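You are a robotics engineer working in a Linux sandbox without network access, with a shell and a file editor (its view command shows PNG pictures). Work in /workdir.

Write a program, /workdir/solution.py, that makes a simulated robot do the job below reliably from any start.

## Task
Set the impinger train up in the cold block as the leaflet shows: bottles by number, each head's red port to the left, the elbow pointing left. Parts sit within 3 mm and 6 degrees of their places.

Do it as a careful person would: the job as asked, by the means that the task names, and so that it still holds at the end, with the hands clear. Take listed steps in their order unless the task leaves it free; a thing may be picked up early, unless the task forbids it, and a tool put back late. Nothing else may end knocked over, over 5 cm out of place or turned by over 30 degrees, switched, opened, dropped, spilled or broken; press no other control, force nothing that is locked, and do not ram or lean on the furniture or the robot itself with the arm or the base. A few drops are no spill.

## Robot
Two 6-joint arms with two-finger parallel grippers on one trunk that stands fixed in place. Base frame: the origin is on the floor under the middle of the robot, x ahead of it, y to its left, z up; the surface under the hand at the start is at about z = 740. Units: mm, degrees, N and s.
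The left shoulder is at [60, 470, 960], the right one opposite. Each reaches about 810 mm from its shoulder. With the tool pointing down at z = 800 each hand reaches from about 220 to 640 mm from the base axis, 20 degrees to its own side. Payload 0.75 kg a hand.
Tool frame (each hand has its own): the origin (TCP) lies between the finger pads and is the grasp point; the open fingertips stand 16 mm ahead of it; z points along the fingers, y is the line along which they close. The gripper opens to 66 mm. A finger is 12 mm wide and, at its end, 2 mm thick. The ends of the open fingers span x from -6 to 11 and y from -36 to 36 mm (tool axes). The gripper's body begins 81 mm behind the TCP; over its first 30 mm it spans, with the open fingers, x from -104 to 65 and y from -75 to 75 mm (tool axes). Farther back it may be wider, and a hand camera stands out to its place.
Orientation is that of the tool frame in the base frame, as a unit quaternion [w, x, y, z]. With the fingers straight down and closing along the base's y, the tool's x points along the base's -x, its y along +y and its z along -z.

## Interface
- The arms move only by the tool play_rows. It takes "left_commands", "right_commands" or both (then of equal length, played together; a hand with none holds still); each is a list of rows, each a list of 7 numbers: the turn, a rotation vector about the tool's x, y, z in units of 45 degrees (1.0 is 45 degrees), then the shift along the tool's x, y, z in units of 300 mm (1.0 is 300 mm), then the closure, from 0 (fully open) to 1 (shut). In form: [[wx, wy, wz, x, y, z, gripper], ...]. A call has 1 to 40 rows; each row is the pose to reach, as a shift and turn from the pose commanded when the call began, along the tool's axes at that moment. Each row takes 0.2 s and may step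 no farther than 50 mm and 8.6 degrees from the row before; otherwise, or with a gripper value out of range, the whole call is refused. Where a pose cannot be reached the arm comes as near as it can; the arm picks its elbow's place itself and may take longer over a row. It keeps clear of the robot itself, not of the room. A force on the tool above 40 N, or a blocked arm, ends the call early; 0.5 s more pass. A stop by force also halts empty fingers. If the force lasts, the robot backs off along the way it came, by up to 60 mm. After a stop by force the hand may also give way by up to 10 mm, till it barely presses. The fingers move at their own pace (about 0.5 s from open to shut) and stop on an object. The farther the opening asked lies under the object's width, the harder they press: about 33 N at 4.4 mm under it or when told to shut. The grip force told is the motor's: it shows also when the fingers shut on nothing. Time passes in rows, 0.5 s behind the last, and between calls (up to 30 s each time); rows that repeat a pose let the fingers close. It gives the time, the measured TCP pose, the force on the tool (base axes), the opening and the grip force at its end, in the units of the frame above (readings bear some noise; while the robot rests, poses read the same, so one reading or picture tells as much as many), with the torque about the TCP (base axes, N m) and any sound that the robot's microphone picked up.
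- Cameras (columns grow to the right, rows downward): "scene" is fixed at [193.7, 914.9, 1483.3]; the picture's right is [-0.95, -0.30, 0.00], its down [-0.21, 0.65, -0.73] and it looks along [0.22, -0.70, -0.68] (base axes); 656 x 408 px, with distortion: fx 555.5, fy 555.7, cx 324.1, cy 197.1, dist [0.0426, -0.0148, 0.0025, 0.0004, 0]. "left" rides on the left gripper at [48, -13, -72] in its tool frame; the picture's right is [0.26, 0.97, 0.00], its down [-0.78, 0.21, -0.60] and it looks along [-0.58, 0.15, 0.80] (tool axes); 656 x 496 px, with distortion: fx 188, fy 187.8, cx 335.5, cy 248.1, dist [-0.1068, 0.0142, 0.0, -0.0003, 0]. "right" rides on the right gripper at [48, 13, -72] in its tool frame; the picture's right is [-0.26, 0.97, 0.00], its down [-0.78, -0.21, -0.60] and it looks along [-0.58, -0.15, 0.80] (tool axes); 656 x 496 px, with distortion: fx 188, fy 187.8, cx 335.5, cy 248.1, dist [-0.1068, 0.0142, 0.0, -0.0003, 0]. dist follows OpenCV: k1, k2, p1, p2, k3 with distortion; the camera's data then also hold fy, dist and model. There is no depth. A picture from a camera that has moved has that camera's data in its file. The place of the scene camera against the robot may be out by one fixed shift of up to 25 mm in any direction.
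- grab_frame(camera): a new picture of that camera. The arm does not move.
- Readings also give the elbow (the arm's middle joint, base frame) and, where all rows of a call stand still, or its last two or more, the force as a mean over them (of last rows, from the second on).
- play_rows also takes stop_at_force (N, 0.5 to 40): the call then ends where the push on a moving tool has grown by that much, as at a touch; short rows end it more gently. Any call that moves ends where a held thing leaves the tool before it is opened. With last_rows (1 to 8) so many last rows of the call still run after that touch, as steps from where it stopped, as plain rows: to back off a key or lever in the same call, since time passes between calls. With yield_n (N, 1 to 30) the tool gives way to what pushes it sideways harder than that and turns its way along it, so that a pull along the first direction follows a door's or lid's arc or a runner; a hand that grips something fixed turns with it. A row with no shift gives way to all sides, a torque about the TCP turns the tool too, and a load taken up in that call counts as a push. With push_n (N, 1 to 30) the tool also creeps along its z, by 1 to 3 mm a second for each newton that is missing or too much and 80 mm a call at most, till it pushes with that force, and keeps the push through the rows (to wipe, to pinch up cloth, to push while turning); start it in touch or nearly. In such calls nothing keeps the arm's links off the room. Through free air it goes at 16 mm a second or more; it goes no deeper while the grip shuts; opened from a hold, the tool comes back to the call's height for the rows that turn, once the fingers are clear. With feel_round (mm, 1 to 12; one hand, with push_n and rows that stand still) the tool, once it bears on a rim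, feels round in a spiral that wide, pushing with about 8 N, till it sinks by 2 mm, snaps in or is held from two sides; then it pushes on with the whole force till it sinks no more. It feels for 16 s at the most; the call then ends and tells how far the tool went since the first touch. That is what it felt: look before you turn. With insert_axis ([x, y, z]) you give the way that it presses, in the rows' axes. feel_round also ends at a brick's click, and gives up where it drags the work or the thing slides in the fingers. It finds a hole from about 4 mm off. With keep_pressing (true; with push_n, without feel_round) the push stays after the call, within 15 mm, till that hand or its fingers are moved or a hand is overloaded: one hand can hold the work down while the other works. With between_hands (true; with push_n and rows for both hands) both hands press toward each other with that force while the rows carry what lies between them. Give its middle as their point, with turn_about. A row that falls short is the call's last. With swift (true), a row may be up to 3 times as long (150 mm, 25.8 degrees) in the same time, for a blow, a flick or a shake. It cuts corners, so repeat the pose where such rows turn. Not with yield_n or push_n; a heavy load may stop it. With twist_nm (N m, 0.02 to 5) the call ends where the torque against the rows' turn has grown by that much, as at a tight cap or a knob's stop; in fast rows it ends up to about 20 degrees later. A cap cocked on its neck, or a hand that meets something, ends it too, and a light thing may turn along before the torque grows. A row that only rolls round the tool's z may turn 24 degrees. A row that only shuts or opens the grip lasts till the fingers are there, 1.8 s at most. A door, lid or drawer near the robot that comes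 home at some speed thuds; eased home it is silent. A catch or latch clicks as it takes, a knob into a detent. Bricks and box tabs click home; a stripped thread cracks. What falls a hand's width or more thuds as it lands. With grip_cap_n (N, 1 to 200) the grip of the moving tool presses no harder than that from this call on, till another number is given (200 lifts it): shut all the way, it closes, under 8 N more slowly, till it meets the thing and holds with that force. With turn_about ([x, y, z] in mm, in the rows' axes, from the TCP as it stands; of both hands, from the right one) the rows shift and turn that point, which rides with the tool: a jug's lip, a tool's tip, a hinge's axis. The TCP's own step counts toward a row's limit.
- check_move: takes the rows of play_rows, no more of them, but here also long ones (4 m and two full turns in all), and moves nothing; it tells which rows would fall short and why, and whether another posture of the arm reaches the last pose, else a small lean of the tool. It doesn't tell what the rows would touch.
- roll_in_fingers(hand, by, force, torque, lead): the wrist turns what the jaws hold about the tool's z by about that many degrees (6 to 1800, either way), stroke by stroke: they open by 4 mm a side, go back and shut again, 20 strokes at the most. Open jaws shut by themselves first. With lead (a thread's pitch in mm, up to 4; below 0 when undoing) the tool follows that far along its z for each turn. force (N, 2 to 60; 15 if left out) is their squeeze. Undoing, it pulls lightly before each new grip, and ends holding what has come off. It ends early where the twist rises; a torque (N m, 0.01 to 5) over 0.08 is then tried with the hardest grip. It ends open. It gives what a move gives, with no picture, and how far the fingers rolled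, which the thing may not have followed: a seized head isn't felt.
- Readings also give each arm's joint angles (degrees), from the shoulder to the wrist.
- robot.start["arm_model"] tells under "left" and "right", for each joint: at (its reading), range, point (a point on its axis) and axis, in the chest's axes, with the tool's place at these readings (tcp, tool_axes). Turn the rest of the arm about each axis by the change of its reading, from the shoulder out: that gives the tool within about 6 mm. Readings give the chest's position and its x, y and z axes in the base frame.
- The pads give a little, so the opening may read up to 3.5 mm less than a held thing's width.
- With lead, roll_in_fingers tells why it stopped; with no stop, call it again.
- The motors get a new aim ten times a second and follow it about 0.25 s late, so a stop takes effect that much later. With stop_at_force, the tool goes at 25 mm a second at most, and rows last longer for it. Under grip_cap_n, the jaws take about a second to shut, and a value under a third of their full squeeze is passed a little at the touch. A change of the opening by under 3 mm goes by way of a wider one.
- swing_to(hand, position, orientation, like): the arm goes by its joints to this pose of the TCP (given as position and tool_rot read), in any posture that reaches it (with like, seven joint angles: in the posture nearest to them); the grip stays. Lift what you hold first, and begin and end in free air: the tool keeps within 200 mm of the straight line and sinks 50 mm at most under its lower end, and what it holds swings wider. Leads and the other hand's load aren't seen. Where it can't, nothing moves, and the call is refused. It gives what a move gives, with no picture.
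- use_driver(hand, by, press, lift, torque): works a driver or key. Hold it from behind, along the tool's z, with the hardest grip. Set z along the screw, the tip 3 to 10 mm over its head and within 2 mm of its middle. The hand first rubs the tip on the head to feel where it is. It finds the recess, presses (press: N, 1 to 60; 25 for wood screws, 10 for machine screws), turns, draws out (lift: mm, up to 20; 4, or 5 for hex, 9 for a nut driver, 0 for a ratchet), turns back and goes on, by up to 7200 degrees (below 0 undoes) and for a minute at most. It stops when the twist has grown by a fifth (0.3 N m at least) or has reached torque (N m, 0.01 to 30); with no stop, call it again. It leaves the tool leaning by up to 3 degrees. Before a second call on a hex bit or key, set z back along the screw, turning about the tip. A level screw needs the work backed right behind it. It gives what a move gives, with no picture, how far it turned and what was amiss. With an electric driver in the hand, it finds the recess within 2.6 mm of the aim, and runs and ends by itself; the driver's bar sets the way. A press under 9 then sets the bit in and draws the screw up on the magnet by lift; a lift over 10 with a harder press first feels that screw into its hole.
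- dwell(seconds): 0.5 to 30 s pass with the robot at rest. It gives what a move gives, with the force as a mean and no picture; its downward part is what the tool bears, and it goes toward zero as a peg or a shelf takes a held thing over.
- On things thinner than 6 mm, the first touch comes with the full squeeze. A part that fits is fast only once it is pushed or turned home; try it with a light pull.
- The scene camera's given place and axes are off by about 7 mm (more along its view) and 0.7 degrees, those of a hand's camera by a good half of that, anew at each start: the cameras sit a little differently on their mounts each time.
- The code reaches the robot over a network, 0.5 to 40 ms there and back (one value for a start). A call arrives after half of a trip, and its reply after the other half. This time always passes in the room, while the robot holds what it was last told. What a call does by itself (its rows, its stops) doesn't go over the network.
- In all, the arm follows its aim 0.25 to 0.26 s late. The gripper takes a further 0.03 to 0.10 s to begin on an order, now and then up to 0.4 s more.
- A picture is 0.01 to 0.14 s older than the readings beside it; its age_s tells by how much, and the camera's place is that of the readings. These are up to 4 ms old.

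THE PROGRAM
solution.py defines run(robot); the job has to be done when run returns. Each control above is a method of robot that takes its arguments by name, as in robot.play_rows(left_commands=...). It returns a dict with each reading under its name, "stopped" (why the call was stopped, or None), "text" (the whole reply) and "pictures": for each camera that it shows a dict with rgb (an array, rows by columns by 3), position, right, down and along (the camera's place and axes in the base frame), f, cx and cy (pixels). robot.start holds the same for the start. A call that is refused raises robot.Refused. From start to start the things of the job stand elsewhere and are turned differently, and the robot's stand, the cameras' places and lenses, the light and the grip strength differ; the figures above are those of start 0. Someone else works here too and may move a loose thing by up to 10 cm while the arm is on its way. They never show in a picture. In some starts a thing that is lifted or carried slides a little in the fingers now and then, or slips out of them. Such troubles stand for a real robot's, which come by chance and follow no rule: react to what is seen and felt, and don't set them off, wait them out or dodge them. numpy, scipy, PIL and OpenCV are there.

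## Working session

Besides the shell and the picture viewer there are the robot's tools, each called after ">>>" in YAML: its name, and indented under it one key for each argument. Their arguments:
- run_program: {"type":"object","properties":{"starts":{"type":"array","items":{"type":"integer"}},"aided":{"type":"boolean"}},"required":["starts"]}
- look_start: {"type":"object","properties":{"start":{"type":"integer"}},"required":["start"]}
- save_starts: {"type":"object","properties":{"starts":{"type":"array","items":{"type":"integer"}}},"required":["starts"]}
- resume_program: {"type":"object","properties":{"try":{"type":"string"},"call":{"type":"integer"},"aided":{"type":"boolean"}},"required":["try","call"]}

Start 0 reads:
t: 0.0
left_position: [376.1, 250.8, 1074.1]
left_tool_rot: [-0.008, 0.001, 1.0, 0.006]
left_contact_force: [0.5, -0.5, 0.0]
left_wrist_torque: [0.05, 0.01, 0.0]
left_width: 66.3
left_finger_force: 0.0
left_joint angles: [34.8, 5.8, 0.0, 80.1, 0.0, 95.3, 34.6]
left_elbow: [131.5, 420.1, 1252.0]
right_position: [286.8, -20.2, 1035.8]
right_tool_rot: [-0.006, -0.004, 1.0, -0.01]
right_contact_force: [0.1, 0.3, 0.1]
right_wrist_torque: [0.0, -0.02, 0.01]
right_width: 65.9
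right_finger_force: 0.1
right_joint angles: [63.2, 33.2, 0.0, 45.8, 0.1, 102.3, 62.7]
right_elbow: [153.6, -278.9, 1178.2]
chest position: [0.1, -0.0, 960.0]
chest axes: [[1.0, 0.0, 0.0], [0.0, 1.0, 0.0], [0.0, 0.0, 1.0]]
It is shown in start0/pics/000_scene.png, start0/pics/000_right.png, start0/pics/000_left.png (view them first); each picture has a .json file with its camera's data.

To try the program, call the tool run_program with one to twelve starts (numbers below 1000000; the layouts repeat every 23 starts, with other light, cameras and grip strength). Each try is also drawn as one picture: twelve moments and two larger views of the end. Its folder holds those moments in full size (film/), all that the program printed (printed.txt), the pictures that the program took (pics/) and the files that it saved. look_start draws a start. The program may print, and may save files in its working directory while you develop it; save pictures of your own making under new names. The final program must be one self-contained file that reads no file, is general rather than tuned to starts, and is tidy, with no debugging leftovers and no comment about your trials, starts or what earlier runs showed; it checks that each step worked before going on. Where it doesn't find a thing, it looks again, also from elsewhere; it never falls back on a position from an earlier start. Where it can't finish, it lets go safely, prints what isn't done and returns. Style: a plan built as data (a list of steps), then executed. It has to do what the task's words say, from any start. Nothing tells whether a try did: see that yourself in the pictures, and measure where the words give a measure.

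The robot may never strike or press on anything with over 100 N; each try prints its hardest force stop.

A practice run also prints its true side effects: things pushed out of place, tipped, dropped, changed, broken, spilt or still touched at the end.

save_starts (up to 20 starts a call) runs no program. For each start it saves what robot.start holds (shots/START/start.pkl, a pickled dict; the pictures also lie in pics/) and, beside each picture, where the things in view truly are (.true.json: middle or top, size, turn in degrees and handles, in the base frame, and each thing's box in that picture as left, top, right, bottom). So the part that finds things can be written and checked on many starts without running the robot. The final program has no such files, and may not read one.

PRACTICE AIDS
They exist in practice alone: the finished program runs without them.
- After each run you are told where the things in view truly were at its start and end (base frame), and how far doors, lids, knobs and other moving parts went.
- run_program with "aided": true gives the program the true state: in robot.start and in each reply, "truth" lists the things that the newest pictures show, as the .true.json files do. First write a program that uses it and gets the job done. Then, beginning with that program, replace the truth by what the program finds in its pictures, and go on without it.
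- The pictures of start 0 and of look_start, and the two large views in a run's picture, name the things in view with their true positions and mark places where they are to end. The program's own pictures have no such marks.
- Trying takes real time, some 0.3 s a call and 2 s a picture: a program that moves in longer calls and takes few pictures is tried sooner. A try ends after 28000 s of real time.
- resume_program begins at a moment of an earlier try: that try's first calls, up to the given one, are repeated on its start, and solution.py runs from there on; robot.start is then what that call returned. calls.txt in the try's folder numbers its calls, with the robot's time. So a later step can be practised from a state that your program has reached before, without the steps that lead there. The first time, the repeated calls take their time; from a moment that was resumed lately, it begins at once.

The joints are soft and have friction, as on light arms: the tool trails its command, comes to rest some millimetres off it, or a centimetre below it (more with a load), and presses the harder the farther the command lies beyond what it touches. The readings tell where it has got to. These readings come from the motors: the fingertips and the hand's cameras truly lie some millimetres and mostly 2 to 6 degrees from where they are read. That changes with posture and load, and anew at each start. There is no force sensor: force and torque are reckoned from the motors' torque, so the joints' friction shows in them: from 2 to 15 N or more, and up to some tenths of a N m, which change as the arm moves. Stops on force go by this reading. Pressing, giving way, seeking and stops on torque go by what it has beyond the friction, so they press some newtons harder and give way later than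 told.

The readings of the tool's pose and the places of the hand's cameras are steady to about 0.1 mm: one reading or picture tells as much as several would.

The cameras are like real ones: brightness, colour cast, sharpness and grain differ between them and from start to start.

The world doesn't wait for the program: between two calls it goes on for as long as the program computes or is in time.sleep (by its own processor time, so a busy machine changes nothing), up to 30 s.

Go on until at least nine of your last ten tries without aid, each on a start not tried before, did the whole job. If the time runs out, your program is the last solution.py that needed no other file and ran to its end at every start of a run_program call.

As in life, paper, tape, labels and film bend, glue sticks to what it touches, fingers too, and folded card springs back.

```bash
cd /workdir; ls -laR . | head -50; nproc; free -g; python3 -c "import cv2, numpy, scipy; print(cv2.__version__, numpy.__version__, scipy.__version__)"
```

```text
.:
total 16
drwxr-xr-x  4 agent agent 4096 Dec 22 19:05 .
drwxr-xr-x 22 root  root  4096 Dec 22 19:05 ..
drwxr-xr-x  2 agent agent 4096 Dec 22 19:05 pics
drwxr-xr-x  3 agent agent 4096 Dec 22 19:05 start0

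./pics:
total 8
drwxr-xr-x 2 agent agent 4096 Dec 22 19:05 .
drwxr-xr-x 4 agent agent 4096 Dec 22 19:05 ..

./start0:
total 12
drwxr-xr-x 3 agent agent 4096 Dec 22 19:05 .
drwxr-xr-x 4 agent agent 4096 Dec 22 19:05 ..
drwxr-xr-x 2 agent agent 4096 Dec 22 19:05 pics

./start0/pics:
total 1140
drwxr-xr-x 2 agent agent   4096 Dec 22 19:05 .
drwxr-xr-x 3 agent agent   4096 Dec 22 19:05 ..
-rw-r--r-- 1 agent agent    270 Jan  1  1970 000_left.json
-rw-r--r-- 1 agent agent 396265 Jan  1  1970 000_left.png
-rw-r--r-- 1 agent agent    272 Jan  1  1970 000_right.json
-rw-r--r-- 1 agent agent 388957 Jan  1  1970 000_right.png
-rw-r--r-- 1 agent agent    273 Jan  1  1970 000_scene.json
-rw-r--r-- 1 agent agent 359853 Jan  1  1970 000_scene.png
2
               total        used        free      shared  buff/cache   available
Mem:               3           0           3           0           0           3
Swap:              0           0           0
4.12.0 2.3.5 1.16.1
```

View /workdir/start0/pics/000_scene.png

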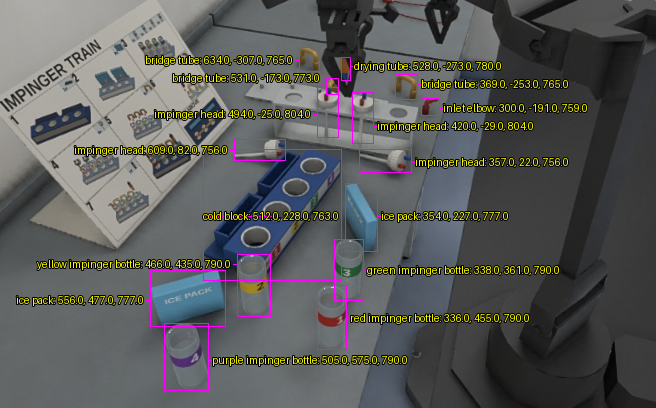

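View /workdir/start0/pics/000_right.png

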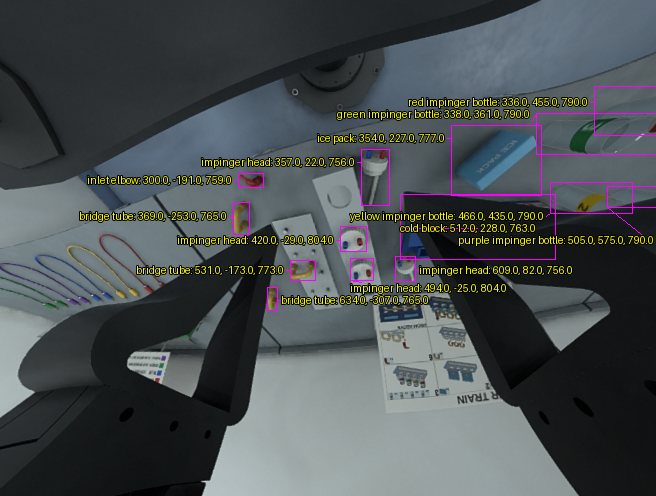

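View /workdir/start0/pics/000_left.png

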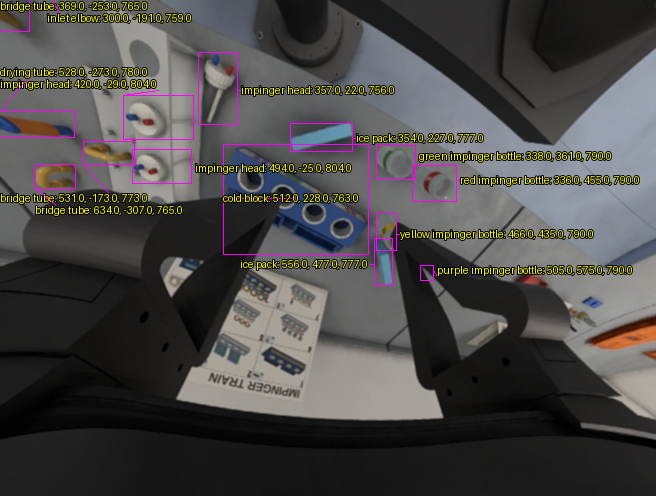

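>>> save_starts:
  starts: [0,1,2,3,4,5,6,7,8,9,10,11]

```text
shots/0: start.pkl, pics/000_scene.true.json, pics/000_right.true.json, pics/000_left.true.json
shots/1: start.pkl, pics/000_scene.true.json, pics/000_right.true.json, pics/000_left.true.json
shots/2: start.pkl, pics/000_scene.true.json, pics/000_right.true.json, pics/000_left.true.json
shots/3: start.pkl, pics/000_scene.true.json, pics/000_right.true.json, pics/000_left.true.json
shots/4: start.pkl, pics/000_scene.true.json, pics/000_right.true.json, pics/000_left.true.json
shots/5: start.pkl, pics/000_scene.true.json, pics/000_right.true.json, pics/000_left.true.json
shots/6: start.pkl, pics/000_scene.true.json, pics/000_right.true.json, pics/000_left.true.json
shots/7: start.pkl, pics/000_scene.true.json, pics/000_right.true.json, pics/000_left.true.json
shots/8: start.pkl, pics/000_scene.true.json, pics/000_right.true.json, pics/000_left.true.json
shots/9: start.pkl, pics/000_scene.true.json, pics/000_right.true.json, pics/000_left.true.json
shots/10: start.pkl, pics/000_scene.true.json, pics/000_right.true.json, pics/000_left.true.json
shots/11: start.pkl, pics/000_scene.true.json, pics/000_right.true.json, pics/000_left.true.json
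```

```bash
cd /workdir; cat start0/pics/*.json; ls -R . | head -60
```

```text
{"position": [330.0, 237.3, 1147.2], "right": [-0.2541, 0.967, 0.0159], "down": [0.7866, 0.197, 0.5853], "along": [0.5628, 0.1613, -0.8107], "f": 188.0, "cx": 335.5, "cy": 248.1, "fy": 187.8, "dist": [-0.1068, 0.0142, 0.0, -0.0003, 0], "model": "radial", "age_s": 0.126}{"position": [239.0, -6.7, 1109.5], "right": [0.2476, 0.9686, -0.024], "down": [0.7851, -0.1861, 0.5908], "along": [0.5677, -0.1652, -0.8065], "f": 188.0, "cx": 335.5, "cy": 248.1, "fy": 187.8, "dist": [-0.1068, 0.0142, 0.0, -0.0003, 0], "model": "radial", "age_s": 0.113}{"position": [193.7, 914.9, 1483.3], "right": [-0.953, -0.3028, 0.0], "down": [-0.2059, 0.6478, -0.7334], "along": [0.2221, -0.699, -0.6798], "f": 555.5, "cx": 324.1, "cy": 197.1, "fy": 555.7, "dist": [0.0426, -0.0148, 0.0025, 0.0004, 0], "model": "radial", "age_s": 0.124}.:
pics
shots
start0

./pics:

./shots:
0
1
10
11
2
3
4
5
6
7
8
9

./shots/0:
pics
start.pkl

./shots/0/pics:
000_left.json
000_left.png
000_left.true.json
000_right.json
000_right.png
000_right.true.json
000_scene.json
000_scene.png
000_scene.true.json

./shots/1:
pics
start.pkl

./shots/1/pics:
000_left.json
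000_left.png
000_left.true.json
000_right.json
000_right.png
000_right.true.json
000_scene.json
000_scene.png
000_scene.true.json

./shots/10:
pics
start.pkl

./shots/10/pics:
000_left.json
000_left.png
000_left.true.json
000_right.json
```

```bash
cd /workdir; cat shots/0/pics/000_scene.true.json; echo; python3 -c "
import pickle
d=pickle.load(open('shots/0/start.pkl','rb'))
for k,v in d.items():
    if k=='pictures':
        for c,p in v.items(): print(c,{a:(b.shape if hasattr(b,'shape') else b) for a,b in p.items()})
    else: print(k,v)
"
```

```text
{"time_s": 0.0, "things": [{"name": "cold block", "centre": [512.0, 228.0, 763.0], "size": [300.0, 120.0, 47.0], "yaw": -99.0, "tilt": 0, "foot_top_z": [740.0, 787.0], "box": [203, 149, 341, 280]}, {"name": "red impinger bottle", "centre": [336.0, 455.0, 790.0], "size": [42.0, 42.0, 100.0], "yaw": -123.0, "tilt": 0, "foot_top_z": [740.0, 840.0], "box": [317, 285, 346, 349]}, {"name": "yellow impinger bottle", "centre": [466.0, 435.0, 790.0], "size": [42.0, 42.0, 100.0], "yaw": -124.0, "tilt": 0, "foot_top_z": [740.0, 840.0], "box": [237, 254, 270, 316]}, {"name": "green impinger bottle", "centre": [338.0, 361.0, 790.0], "size": [42.0, 42.0, 100.0], "yaw": -171.0, "tilt": 0, "foot_top_z": [740.0, 840.0], "box": [334, 239, 363, 300]}, {"name": "purple impinger bottle", "centre": [505.0, 575.0, 790.0], "size": [42.0, 42.0, 100.0], "yaw": -113.0, "tilt": 0, "foot_top_z": [740.0, 840.0], "box": [164, 323, 208, 390]}, {"name": "impinger head", "centre": [357.0, 22.0, 756.0], "size": [44.0, 44.0, 109.0], "yaw": -106.0, "tilt": 79, "foot_top_z": [720.0, 792.0], "box": [359, 149, 411, 172]}, {"name": "impinger head", "centre": [420.0, -29.0, 804.0], "size": [44.0, 44.0, 109.0], "yaw": -87.0, "tilt": 0, "foot_top_z": [750.0, 859.0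], "box": [352, 92, 373, 143]}, {"name": "impinger head", "centre": [494.0, -25.0, 804.0], "size": [44.0, 44.0, 109.0], "yaw": -87.0, "tilt": 0, "foot_top_z": [750.0, 859.0], "box": [317, 87, 338, 137]}, {"name": "impinger head", "centre": [609.0, 82.0, 756.0], "size": [44.0, 44.0, 109.0], "yaw": -77.0, "tilt": 79, "foot_top_z": [720.0, 792.0], "box": [234, 139, 285, 160]}, {"name": "bridge tube", "centre": [369.0, -253.0, 765.0], "size": [62.0, 15.0, 50.0], "yaw": 153.0, "tilt": 0, "foot_top_z": [740.0, 790.0], "box": [395, 74, 417, 99]}, {"name": "bridge tube", "centre": [531.0, -173.0, 773.0], "size": [62.0, 15.0, 50.0], "yaw": -90.0, "tilt": 0, "foot_top_z": [748.0, 798.0], "box": [326, 78, 338, 94]}, {"name": "bridge tube", "centre": [634.0, -307.0, 765.0], "size": [62.0, 15.0, 50.0], "yaw": 158.0, "tilt": 0, "foot_top_z": [740.0, 790.0], "box": [299, 47, 319, 71]}, {"name": "inlet elbow", "centre": [300.0, -191.0, 759.0], "size": [35.0, 15.0, 38.0], "yaw": 34.0, "tilt": 0, "foot_top_z": [740.0, 778.0], "box": [421, 98, 439, 115]}, {"name": "drying tube", "centre": [528.0, -273.0, 780.0], "size": [23.0, 23.0, 80.0], "yaw": 135.0, "tilt": 0, "foot_top_z": [740.0, 820.0], "box": [341, 57, 350, 80]}, {"name": "ice pack", "centre": [354.0, 227.0, 777.0], "size": [100.0, 20.0, 75.0], "yaw": 127.0, "tilt": 0, "foot_top_z": [740.0, 815.0], "box": [345, 183, 377, 251]}, {"name": "ice pack", "centre": [556.0, 477.0, 777.0], "size": [100.0, 20.0, 75.0], "yaw": -142.0, "tilt": 0, "foot_top_z": [740.0, 815.0], "box": [150, 270, 225, 326]}]}
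stopped None
text t: 0.0
left_position: [376.1, 250.8, 1074.1]
left_tool_rot: [-0.008, 0.001, 1.0, 0.006]
left_contact_force: [0.5, -0.5, 0.0]
left_wrist_torque: [0.05, 0.01, 0.0]
left_width: 66.3
left_finger_force: 0.0
left_joint angles: [34.8, 5.8, 0.0, 80.1, 0.0, 95.3, 34.6]
left_elbow: [131.5, 420.1, 1252.0]
right_position: [286.8, -20.2, 1035.8]
right_tool_rot: [-0.006, -0.004, 1.0, -0.01]
right_contact_force: [0.1, 0.3, 0.1]
right_wrist_torque: [0.0, -0.02, 0.01]
right_width: 65.9
right_finger_force: 0.1
right_joint angles: [63.2, 33.2, 0.0, 45.8, 0.1, 102.3, 62.7]
right_elbow: [153.6, -278.9, 1178.2]
chest position: [0.1, -0.0, 960.0]
chest axes: [[1.0, 0.0, 0.0], [0.0, 1.0, 0.0], [0.0, 0.0, 1.0]]
t 0.0
left_position [376.1, 250.8, 1074.1]
left_tool_rot [-0.008, 0.001, 1.0, 0.006]
left_contact_force [0.5, -0.5, 0.0]
left_wrist_torque [0.05, 0.01, 0.0]
left_width 66.3
left_finger_force 0.0
left_joint angles [34.8, 5.8, 0.0, 80.1, 0.0, 95.3, 34.6]
left_elbow [131.5, 420.1, 1252.0]
right_position [286.8, -20.2, 1035.8]
right_tool_rot [-0.006, -0.004, 1.0, -0.01]
right_contact_force [0.1, 0.3, 0.1]
right_wrist_torque [0.0, -0.02, 0.01]
right_width 65.9
right_finger_force 0.1
right_joint angles [63.2, 33.2, 0.0, 45.8, 0.1, 102.3, 62.7]
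right_elbow [153.6, -278.9, 1178.2]
chest position [0.1, -0.0, 960.0]
chest axes [[1.0, 0.0, 0.0], [0.0, 1.0, 0.0], [0.0, 0.0, 1.0]]
scene {'position': (3,), 'right': (3,), 'down': (3,), 'along': (3,), 'f': 555.5, 'cx': 324.1, 'cy': 197.1, 'fy': 555.7, 'dist': (5,), 'model': 'radial', 'age_s': 0.124, 'rgb': (408, 656, 3)}
right {'position': (3,), 'right': (3,), 'down': (3,), 'along': (3,), 'f': 188.0, 'cx': 335.5, 'cy': 248.1, 'fy': 187.8, 'dist': (5,), 'model': 'radial', 'age_s': 0.113, 'rgb': (496, 656, 3)}
left {'position': (3,), 'right': (3,), 'down': (3,), 'along': (3,), 'f': 188.0, 'cx': 335.5, 'cy': 248.1, 'fy': 187.8, 'dist': (5,), 'model': 'radial', 'age_s': 0.126, 'rgb': (496, 656, 3)}
arm_model {'left': {'at': [34.77, 5.82, 0.0, 80.12, -0.04, 95.28, 34.65], 'range': [[-175.0, 175.0], [-104.0, 70.0], [0.0, 0.0], [2.0, 178.0], [-175.0, 175.0], [-105.0, 126.0], [-175.0, 175.0]], 'point': [[60.0, 470.0, -48.0], [60.0, 470.0, 0.0], [60.0, 470.0, 0.0], [133.7, 418.9, 292.4], [297.5, 305.1, 306.6], [379.5, 248.2, 313.7], [377.7, 249.5, 208.9]], 'axis': [[0.0, 0.0, -1.0], [0.5703, 0.8214, 0.0], [0.0, 0.0, 0.0], [0.5703, 0.8214, 0.0], [-0.8194, 0.5689, -0.0708], [0.5703, 0.8215, 0.0007], [0.0171, -0.0128, 0.9998]], 'slides': [False, False, False, False, False, False, False], 'tcp': [376.1, 250.8, 114.0], 'tool_axes': [[-0.9999, 0.0012, 0.0164], [0.0014, 0.9999, 0.0128], [-0.0163, 0.0128, -0.9998]]}, 'right': {'at': [63.2, 33.18, 0.0, 45.85, 0.11, 102.32, 62.65], 'range': [[-175.0, 175.0], [-104.0, 70.0], [0.0, 0.0], [2.0, 178.0], [-175.0, 175.0], [-105.0, 126.0], [-175.0, 175.0]], 'point': [[60.0, -470.0, -48.1], [60.0, -470.0, 0.0], [60.0, -470.0, 0.0], [156.5, -279.0, 218.5], [245.0, -103.7, 256.6], [289.3, -16.1, 275.6], [288.0, -18.2, 170.9]], 'axis': [[0.0, 0.0, 1.0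], [-0.8926, 0.4508, 0.0], [0.0, 0.0, 0.0], [-0.8926, 0.4508, 0.0], [0.4426, 0.8763, 0.1903], [-0.8928, 0.4505, 0.0018], [-0.0122, -0.0202, -0.9997]], 'slides': [False, False, False, False, False, False, False], 'tcp': [286.9, -20.1, 75.9], 'tool_axes': [[-0.9999, -0.0091, 0.0116], [-0.0093, 0.9998, -0.0201], [-0.0114, -0.0202, -0.9997]]}}
```

```bash
cd /workdir; mkdir -p v; python3 -c "
import cv2,numpy as np
im=cv2.imread('shots/0/pics/000_scene.png')
cv2.imwrite('v/a.png',cv2.resize(im,None,fx=2.5,fy=2.5,interpolation=cv2.INTER_CUBIC))
"
```

```text
(no output)
```

View /workdir/v/a.png

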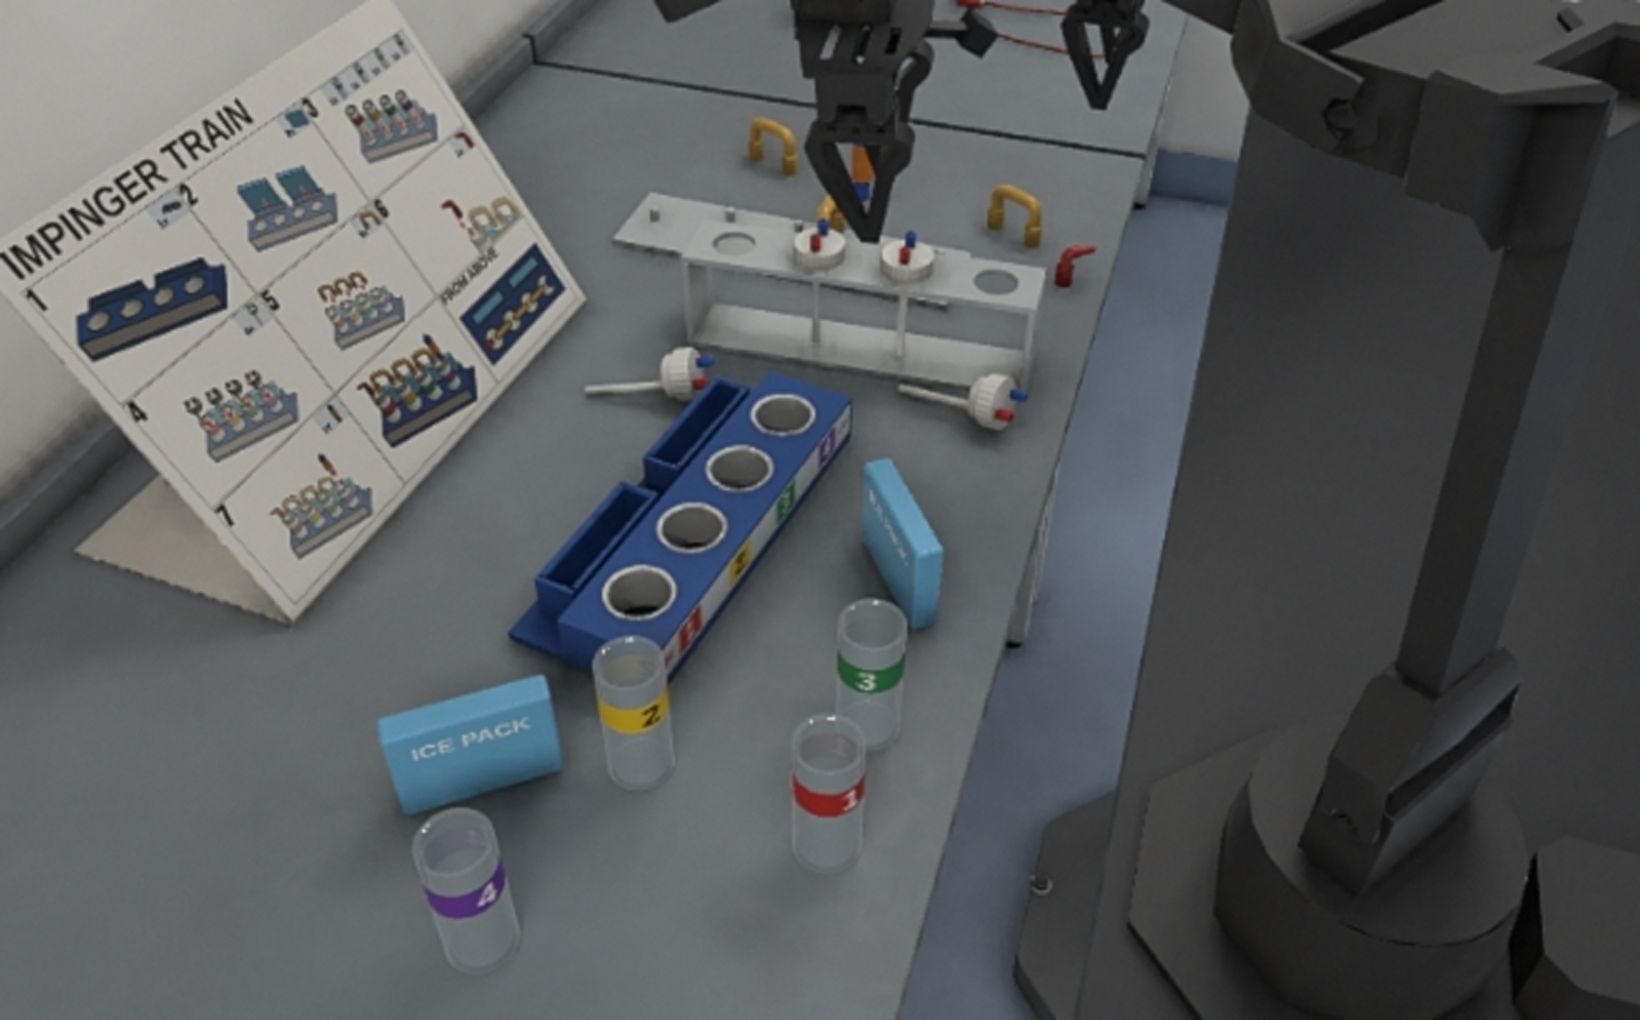

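>>> save_starts:
  starts: [12,13,14,15,16,17,18,19,20,21,22]

```text
shots/12: start.pkl, pics/000_scene.true.json, pics/000_right.true.json, pics/000_left.true.json
shots/13: start.pkl, pics/000_scene.true.json, pics/000_right.true.json, pics/000_left.true.json
shots/14: start.pkl, pics/000_scene.true.json, pics/000_right.true.json, pics/000_left.true.json
shots/15: start.pkl, pics/000_scene.true.json, pics/000_right.true.json, pics/000_left.true.json
shots/16: start.pkl, pics/000_scene.true.json, pics/000_right.true.json, pics/000_left.true.json
shots/17: start.pkl, pics/000_scene.true.json, pics/000_right.true.json, pics/000_left.true.json
shots/18: start.pkl, pics/000_scene.true.json, pics/000_right.true.json, pics/000_left.true.json
shots/19: start.pkl, pics/000_scene.true.json, pics/000_right.true.json, pics/000_left.true.json
shots/20: start.pkl, pics/000_scene.true.json, pics/000_right.true.json, pics/000_left.true.json
shots/21: start.pkl, pics/000_scene.true.json, pics/000_right.true.json, pics/000_left.true.json
shots/22: start.pkl, pics/000_scene.true.json, pics/000_right.true.json, pics/000_left.true.json
```

```bash
cd /workdir; python3 -c "
import cv2,numpy as np
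ims=[cv2.imread(f'shots/{i}/pics/000_scene.png') for i in range(1,10)]
rows=[np.hstack(ims[i*3:i*3+3]) for i in range(3)]
cv2.imwrite('v/a.png',np.vstack(rows))
"
```

```text
(no output)
```

View /workdir/v/a.png

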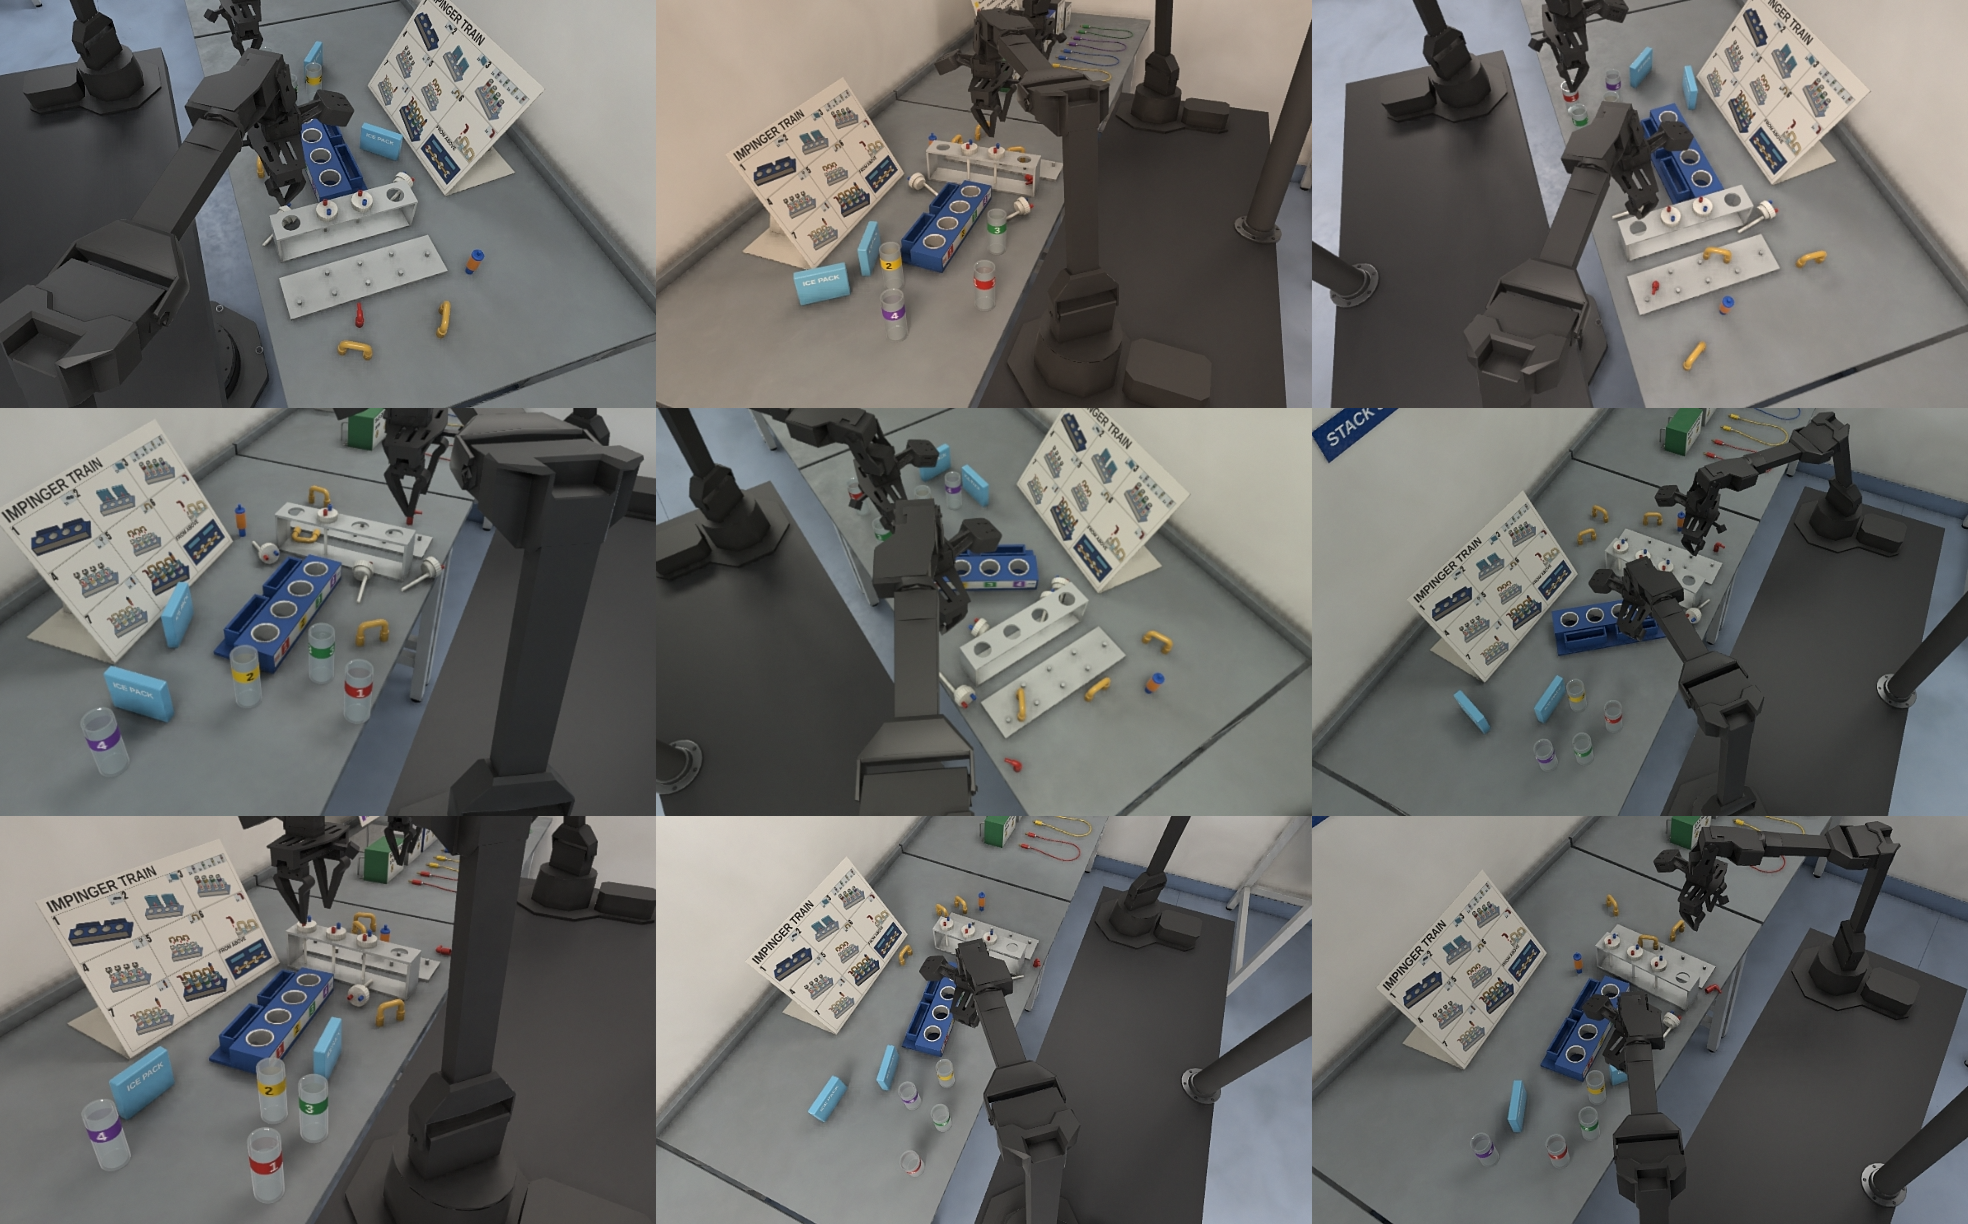

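```bash
cd /workdir; cat > tr.py <<'E'
import json,pickle,numpy as np
def truth(s):
    out={}
    for c in ['scene','left','right']:
        for t in json.load(open(f'/workdir/shots/{s}/pics/000_{c}.true.json'))['things']:
            out[(t['name'],tuple(t['centre']))]=t
    return list(out.values())
E
python3 -c "
from tr import *
import matplotlib
" ; python3 -c "
from tr import *
ab={'cold block':'B','red impinger bottle':'b1','yellow impinger bottle':'b2','green impinger bottle':'b3','purple impinger bottle':'b4','impinger head':'h','bridge tube':'u','inlet elbow':'e','drying tube':'d','ice pack':'i'}
for s in range(23):
    T=truth(s)
    T.sort(key=lambda t:list(ab).index(t['name']) if t['name'] in ab else 99)
    d=pickle.load(open(f'shots/{s}/start.pkl','rb'))
    print(s,len(T),'cam',np.round(d['pictures']['scene']['position']),d['arm_model']['left']['point'][1],d['chest position'],' '.join('%s(%d,%d,%d|%d%s)'%(ab.get(t['name'],t['name']),*t['centre'],t['yaw'],',t%d'%t['tilt'] if t['tilt'] else '') for t in T if not ab.get(t['name'],'').startswith('b')))
"
```

```text
0 16 cam [ 194.  915. 1483.] [60.0, 470.0, 0.0] [0.1, -0.0, 960.0] B(512,228,763|-99) h(357,22,756|-106,t79) h(420,-29,804|-87) h(494,-25,804|-87) h(609,82,756|-77,t79) u(369,-253,765|153) u(531,-173,773|-90) u(634,-307,765|158) e(300,-191,759|34) d(528,-273,780|135) i(354,227,777|127) i(556,477,777|-142)
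1 16 cam [ 292. -527. 1559.] [60.0, 470.0, 0.0] [-0.0, 0.0, 960.1] B(505,165,763|-90) h(341,-5,756|122,t79) h(436,-60,804|-90) h(510,-60,804|-90) h(618,0,758|120,t83) u(583,-305,765|-123) u(348,175,765|70) u(407,-309,765|152) e(437,-251,759|-105) d(687,-225,780|64) i(575,486,777|52) i(638,136,777|136)
2 16 cam [ -14. 1070. 1564.] [60.0, 470.0, 0.0] [0.0, -0.1, 960.2] B(455,115,763|-90) h(323,17,756|-37,t79) h(408,-107,804|-86) h(482,-101,804|-86) h(569,-4,756|69,t79) u(396,-223,773|-147) u(574,-221,773|-93) u(540,-346,765|-113) e(330,-143,750|-126,t82) d(627,-177,780|-39) i(591,413,777|39) i(560,282,777|107)
3 16 cam [ 241. -444. 1641.] [60.0, 470.0, 0.0] [0.1, 0.2, 960.0] B(533,145,763|92) h(378,36,756|88,t79) h(436,-60,804|-90) h(510,-60,804|-90) h(646,-84,756|102,t79) u(518,-149,773|-30) u(390,-327,765|-150) u(713,-221,765|-5) e(360,-177,767|58) d(485,-261,780|157) i(547,467,777|-140) i(650,343,777|79)
4 16 cam [  96.  780. 1441.] [60.0, 470.0, 0.0] [-0.0, -0.0, 959.9] B(505,65,763|-90) h(297,-148,756|-31,t79) h(402,-76,754|5,t76) h(510,-160,804|-90) h(638,-106,756|-130,t79) u(322,67,765|39) u(621,-363,765|172) u(581,-193,752|10,t90) e(374,-368,759|13) d(724,-155,780|99) i(596,366,777|4) i(657,182,777|108)
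5 16 cam [ 130. -453. 1673.] [60.0, 470.0, 0.0] [0.0, -0.0, 960.1] B(495,120,763|-33) h(288,-118,756|6,t79) h(418,-63,758|-158,t83) h(561,-80,761|-60,t88) h(609,-63,758|130,t83) u(718,-282,765|-68) u(532,-292,765|1) u(376,-230,773|58) e(294,-315,759|-53) d(628,-350,780|125) i(597,485,777|-173) i(642,342,777|-87)
6 16 cam [ 104.  760. 1972.] [60.0, 470.0, 0.0] [-0.3, -0.0, 960.0] B(514,92,763|37) h(307,-69,756|164,t79) h(434,-102,804|-95) h(508,-108,804|-95) h(581,-115,804|-95) u(577,-327,765|25) u(731,-168,765|52) u(740,-275,765|172) e(342,-309,759|-14) d(486,-341,780|61) i(537,360,777|-92) i(690,470,777|161)
7 16 cam [  14.  864. 1370.] [60.0, 470.0, 0.0] [0.1, -0.1, 960.0] B(478,155,763|-85) h(364,-12,758|180,t83) h(389,-69,804|-92) h(463,-72,804|-92) h(537,-74,804|-92) u(495,-304,765|-163) u(482,-242,765|144) u(284,49,765|51) e(275,-277,747|87,t99) d(391,-181,788|3) i(329,227,777|100) i(555,430,777|-95)
8 16 cam [ 157.  495. 1728.] [60.0, 470.0, 0.0] [-0.1, 0.0, 959.9] B(504,12,763|-82) h(340,-162,756|138,t79) h(439,-229,804|-90) h(513,-229,804|-90) h(587,-229,804|-90) u(664,-335,770|156,t10) u(622,-400,765|-25) u(691,-120,765|87) e(283,-256,759|-53) d(553,-428,780|-137) i(532,248,777|-76) i(627,379,777|90)
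9 16 cam [  30.  570. 2002.] [60.0, 470.0, 0.0] [0.2, 0.1, 960.0] B(566,-54,763|-82) h(383,-147,756|-5,t79) h(473,-270,804|-91) h(547,-272,804|-91) h(621,-274,804|-91) u(519,-469,765|-97) u(567,-377,773|-158) u(742,-460,765|-29) e(331,-335,746|-23,t90) d(693,-204,780|-171) i(395,9,777|54) i(570,230,777|-60)
10 16 cam [ 196. -571. 1587.] [60.0, 470.0, 0.0] [-0.1, -0.1, 960.0] B(433,92,763|-97) h(363,-118,804|-89) h(437,-118,804|-89) h(511,-117,804|-89) h(626,-52,756|70,t79) u(361,-372,765|-32) u(290,27,765|-132) u(421,-219,773|178) e(292,-217,767|-95) d(590,37,780|-119) i(607,254,777|-152) i(502,360,777|-119)
11 16 cam [ 342. -790. 1580.] [60.0, 470.0, 0.0] [0.2, -0.0, 959.9] B(502,-39,763|-86) h(327,-194,756|-109,t79) h(425,-255,804|-90) h(499,-255,804|-90) h(573,-256,804|-90) u(673,-295,765|-100) u(614,-161,765|-79) u(732,-382,765|-95) e(348,-459,759|75) d(571,-323,788|-109) i(299,-48,777|107) i(553,347,777|-109)
12 16 cam [ 157. -509. 1622.] [60.0, 470.0, 0.0] [-0.1, -0.1, 959.9] B(479,95,763|5) h(335,-116,756|-19,t79) h(473,-135,804|-94) h(514,-56,756|-153,t79) h(609,-66,756|43,t79) u(650,-243,773|2) u(531,-225,773|146) u(453,-332,765|23) e(375,-352,759|-164) d(584,-380,780|-42) i(553,343,777|-66) i(692,362,777|41)
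13 16 cam [  38. -610. 1941.] [60.0, 470.0, 0.0] [0.1, -0.1, 960.1] B(539,131,763|102) h(336,29,759|158,t84) h(439,-85,804|-88) h(513,-82,804|-88) h(587,-79,804|-88) u(398,67,765|92) u(318,-351,765|57) u(433,-249,770|106,t11) e(372,-337,759|-61) d(517,-176,788|-5) i(474,583,777|35) i(637,370,777|36)
14 16 cam [-157.  913. 2283.] [60.0, 470.0, 0.0] [0.0, -0.0, 960.1] B(505,-35,763|-90) h(362,-260,804|-90) h(409,-176,756|-172,t79) h(510,-260,804|-90) h(651,-189,763|-73,t92) u(746,-308,765|-99) u(306,-123,765|94) u(724,-400,765|-65) e(289,-406,759|-13) d(485,-311,754|173,t81) i(655,-61,777|78) i(608,364,777|116)
15 16 cam [ 122. -550. 1590.] [60.0, 470.0, 0.0] [0.0, -0.1, 959.9] B(514,58,763|-98) h(380,-98,758|160,t83) h(436,-160,804|-90) h(510,-160,804|-90) h(584,-160,804|-90) u(469,-375,765|120) u(296,-86,765|-123) u(609,-375,765|-80) e(282,-376,747|41,t99) d(769,-306,780|9) i(569,311,777|-114) i(673,382,777|-160)
16 16 cam [-132. -928. 2160.] [60.0, 470.0, 0.0] [-0.0, -0.1, 960.0] B(465,104,763|-90) h(310,-44,756|103,t79) h(401,-124,804|-89) h(475,-123,804|-89) h(549,-122,804|-89) u(663,-123,765|48) u(368,-234,773|-170) u(394,-386,765|-177) e(321,-296,759|-24) d(516,-337,780|77) i(358,201,777|107) i(574,348,777|9)
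17 16 cam [ -230. -1186.  1982.] [60.0, 470.0, 0.0] [0.1, -0.2, 960.1] B(458,-113,763|173) h(362,-260,804|-90) h(436,-260,804|-90) h(510,-260,804|-90) h(687,-270,752|-119,t72) u(597,-362,773|19) u(687,-339,765|6) u(402,-454,765|128) e(289,-325,759|-47) d(555,-488,780|142) i(399,50,777|-136) i(435,363,777|-133)
18 16 cam [ 103.  688. 1983.] [60.0, 470.0, 0.0] [-0.1, 0.1, 960.0] B(486,14,763|-90) h(319,-170,756|120,t79) h(432,-216,804|-83) h(506,-207,804|-83) h(647,-87,756|-161,t79) u(403,-309,773|-72) u(489,-494,765|-158) u(729,-204,765|65) e(328,-325,767|-6) d(594,-402,780|49) i(614,303,777|9) i(358,154,777|157)
19 16 cam [  64. -863. 1240.] [60.0, 470.0, 0.0] [0.1, 0.0, 960.3] B(505,-35,763|-90) h(362,-193,756|-119,t79) h(393,-126,756|165,t79) h(510,-260,805|-90) h(627,-206,756|-83,t79) u(708,-416,765|-127) u(383,-490,765|-143) u(413,-419,770|67,t10) e(325,-326,767|-87) d(759,-326,780|66) i(354,-12,777|27) i(469,343,777|-146)
20 16 cam [ 417.  629. 1518.] [60.0, 470.0, 0.0] [-0.0, 0.1, 960.0] B(505,15,763|-90) h(302,-177,756|-168,t79) h(371,-60,756|79,t79) h(510,-210,804|-90) h(584,-210,804|-90) u(525,-291,773|60) u(709,-303,765|-61) u(371,-303,773|-46) e(421,-413,759|157) d(413,-458,780|-5) i(639,97,777|123) i(582,318,777|-46)
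21 16 cam [ 301.  834. 1418.] [60.0, 470.0, 0.0] [0.0, -0.1, 959.9] B(442,105,763|179) h(332,-55,756|110,t79) h(419,-89,756|-84,t79) h(440,-173,804|-89) h(597,-37,756|25,t79) u(668,-197,765|-64) u(525,-51,765|21) u(354,-393,765|-60) e(307,-271,767|86) d(626,-355,780|-136) i(530,294,777|154) i(551,468,777|-83)
22 16 cam [-103.  930. 2188.] [60.0, 470.0, 0.0] [-0.1, -0.0, 960.1] B(489,-35,763|-90) h(329,-149,756|-63,t79) h(439,-265,804|-88) h(513,-262,804|-88) h(651,-257,756|177,t79) u(618,-162,765|99) u(591,-374,773|-43) u(555,-456,770|-128,t10) e(314,-331,759|173) d(723,-392,780|171) i(351,52,777|178) i(562,249,777|-102)Traceback (most recent call last):
  File "<string>", line 3, in <module>
    import matplotlib
ModuleNotFoundError: No module named 'matplotlib'
```

>>> look_start:
  start: 21

```text
t: 0.0
left_position: [311.3, 170.2, 1074.2]
left_tool_rot: [-0.007, 0.0, 1.0, 0.008]
left_contact_force: [-0.2, -0.4, -0.2]
left_wrist_torque: [-0.03, 0.0, -0.02]
left_width: 65.6
left_finger_force: 0.1
left_joint angles: [50.1, 7.2, 0.0, 78.3, 0.0, 95.8, 49.9]
left_elbow: [123.7, 396.4, 1246.4]
right_position: [327.0, -133.0, 1057.9]
right_tool_rot: [-0.006, -0.003, 1.0, -0.008]
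right_contact_force: [-0.7, 0.4, 0.0]
right_wrist_torque: [0.02, -0.01, -0.02]
right_width: 65.8
right_finger_force: 0.1
right_joint angles: [51.6, 14.9, 0.0, 70.6, 0.0, 95.7, 51.3]
right_elbow: [144.3, -364.8, 1234.4]
chest position: [0.0, -0.1, 959.9]
chest axes: [[1.0, 0.0004, 0.0], [-0.0004, 1.0, 0.0], [0.0, 0.0, 1.0]]
pictures: runs/003_start21/pics/000_scene.png, runs/003_start21/pics/000_right.png, runs/003_start21/pics/000_left.png
```

```bash
cd /workdir; python3 -c "
import cv2,numpy as np
ims=[cv2.imread(f'shots/{i}/pics/000_scene.png') for i in [12,13,14,15,17,19,20,21,22]]
rows=[np.hstack(ims[i*3:i*3+3]) for i in range(3)]
cv2.imwrite('v/a.png',np.vstack(rows))
"
```

```text
(no output)
```

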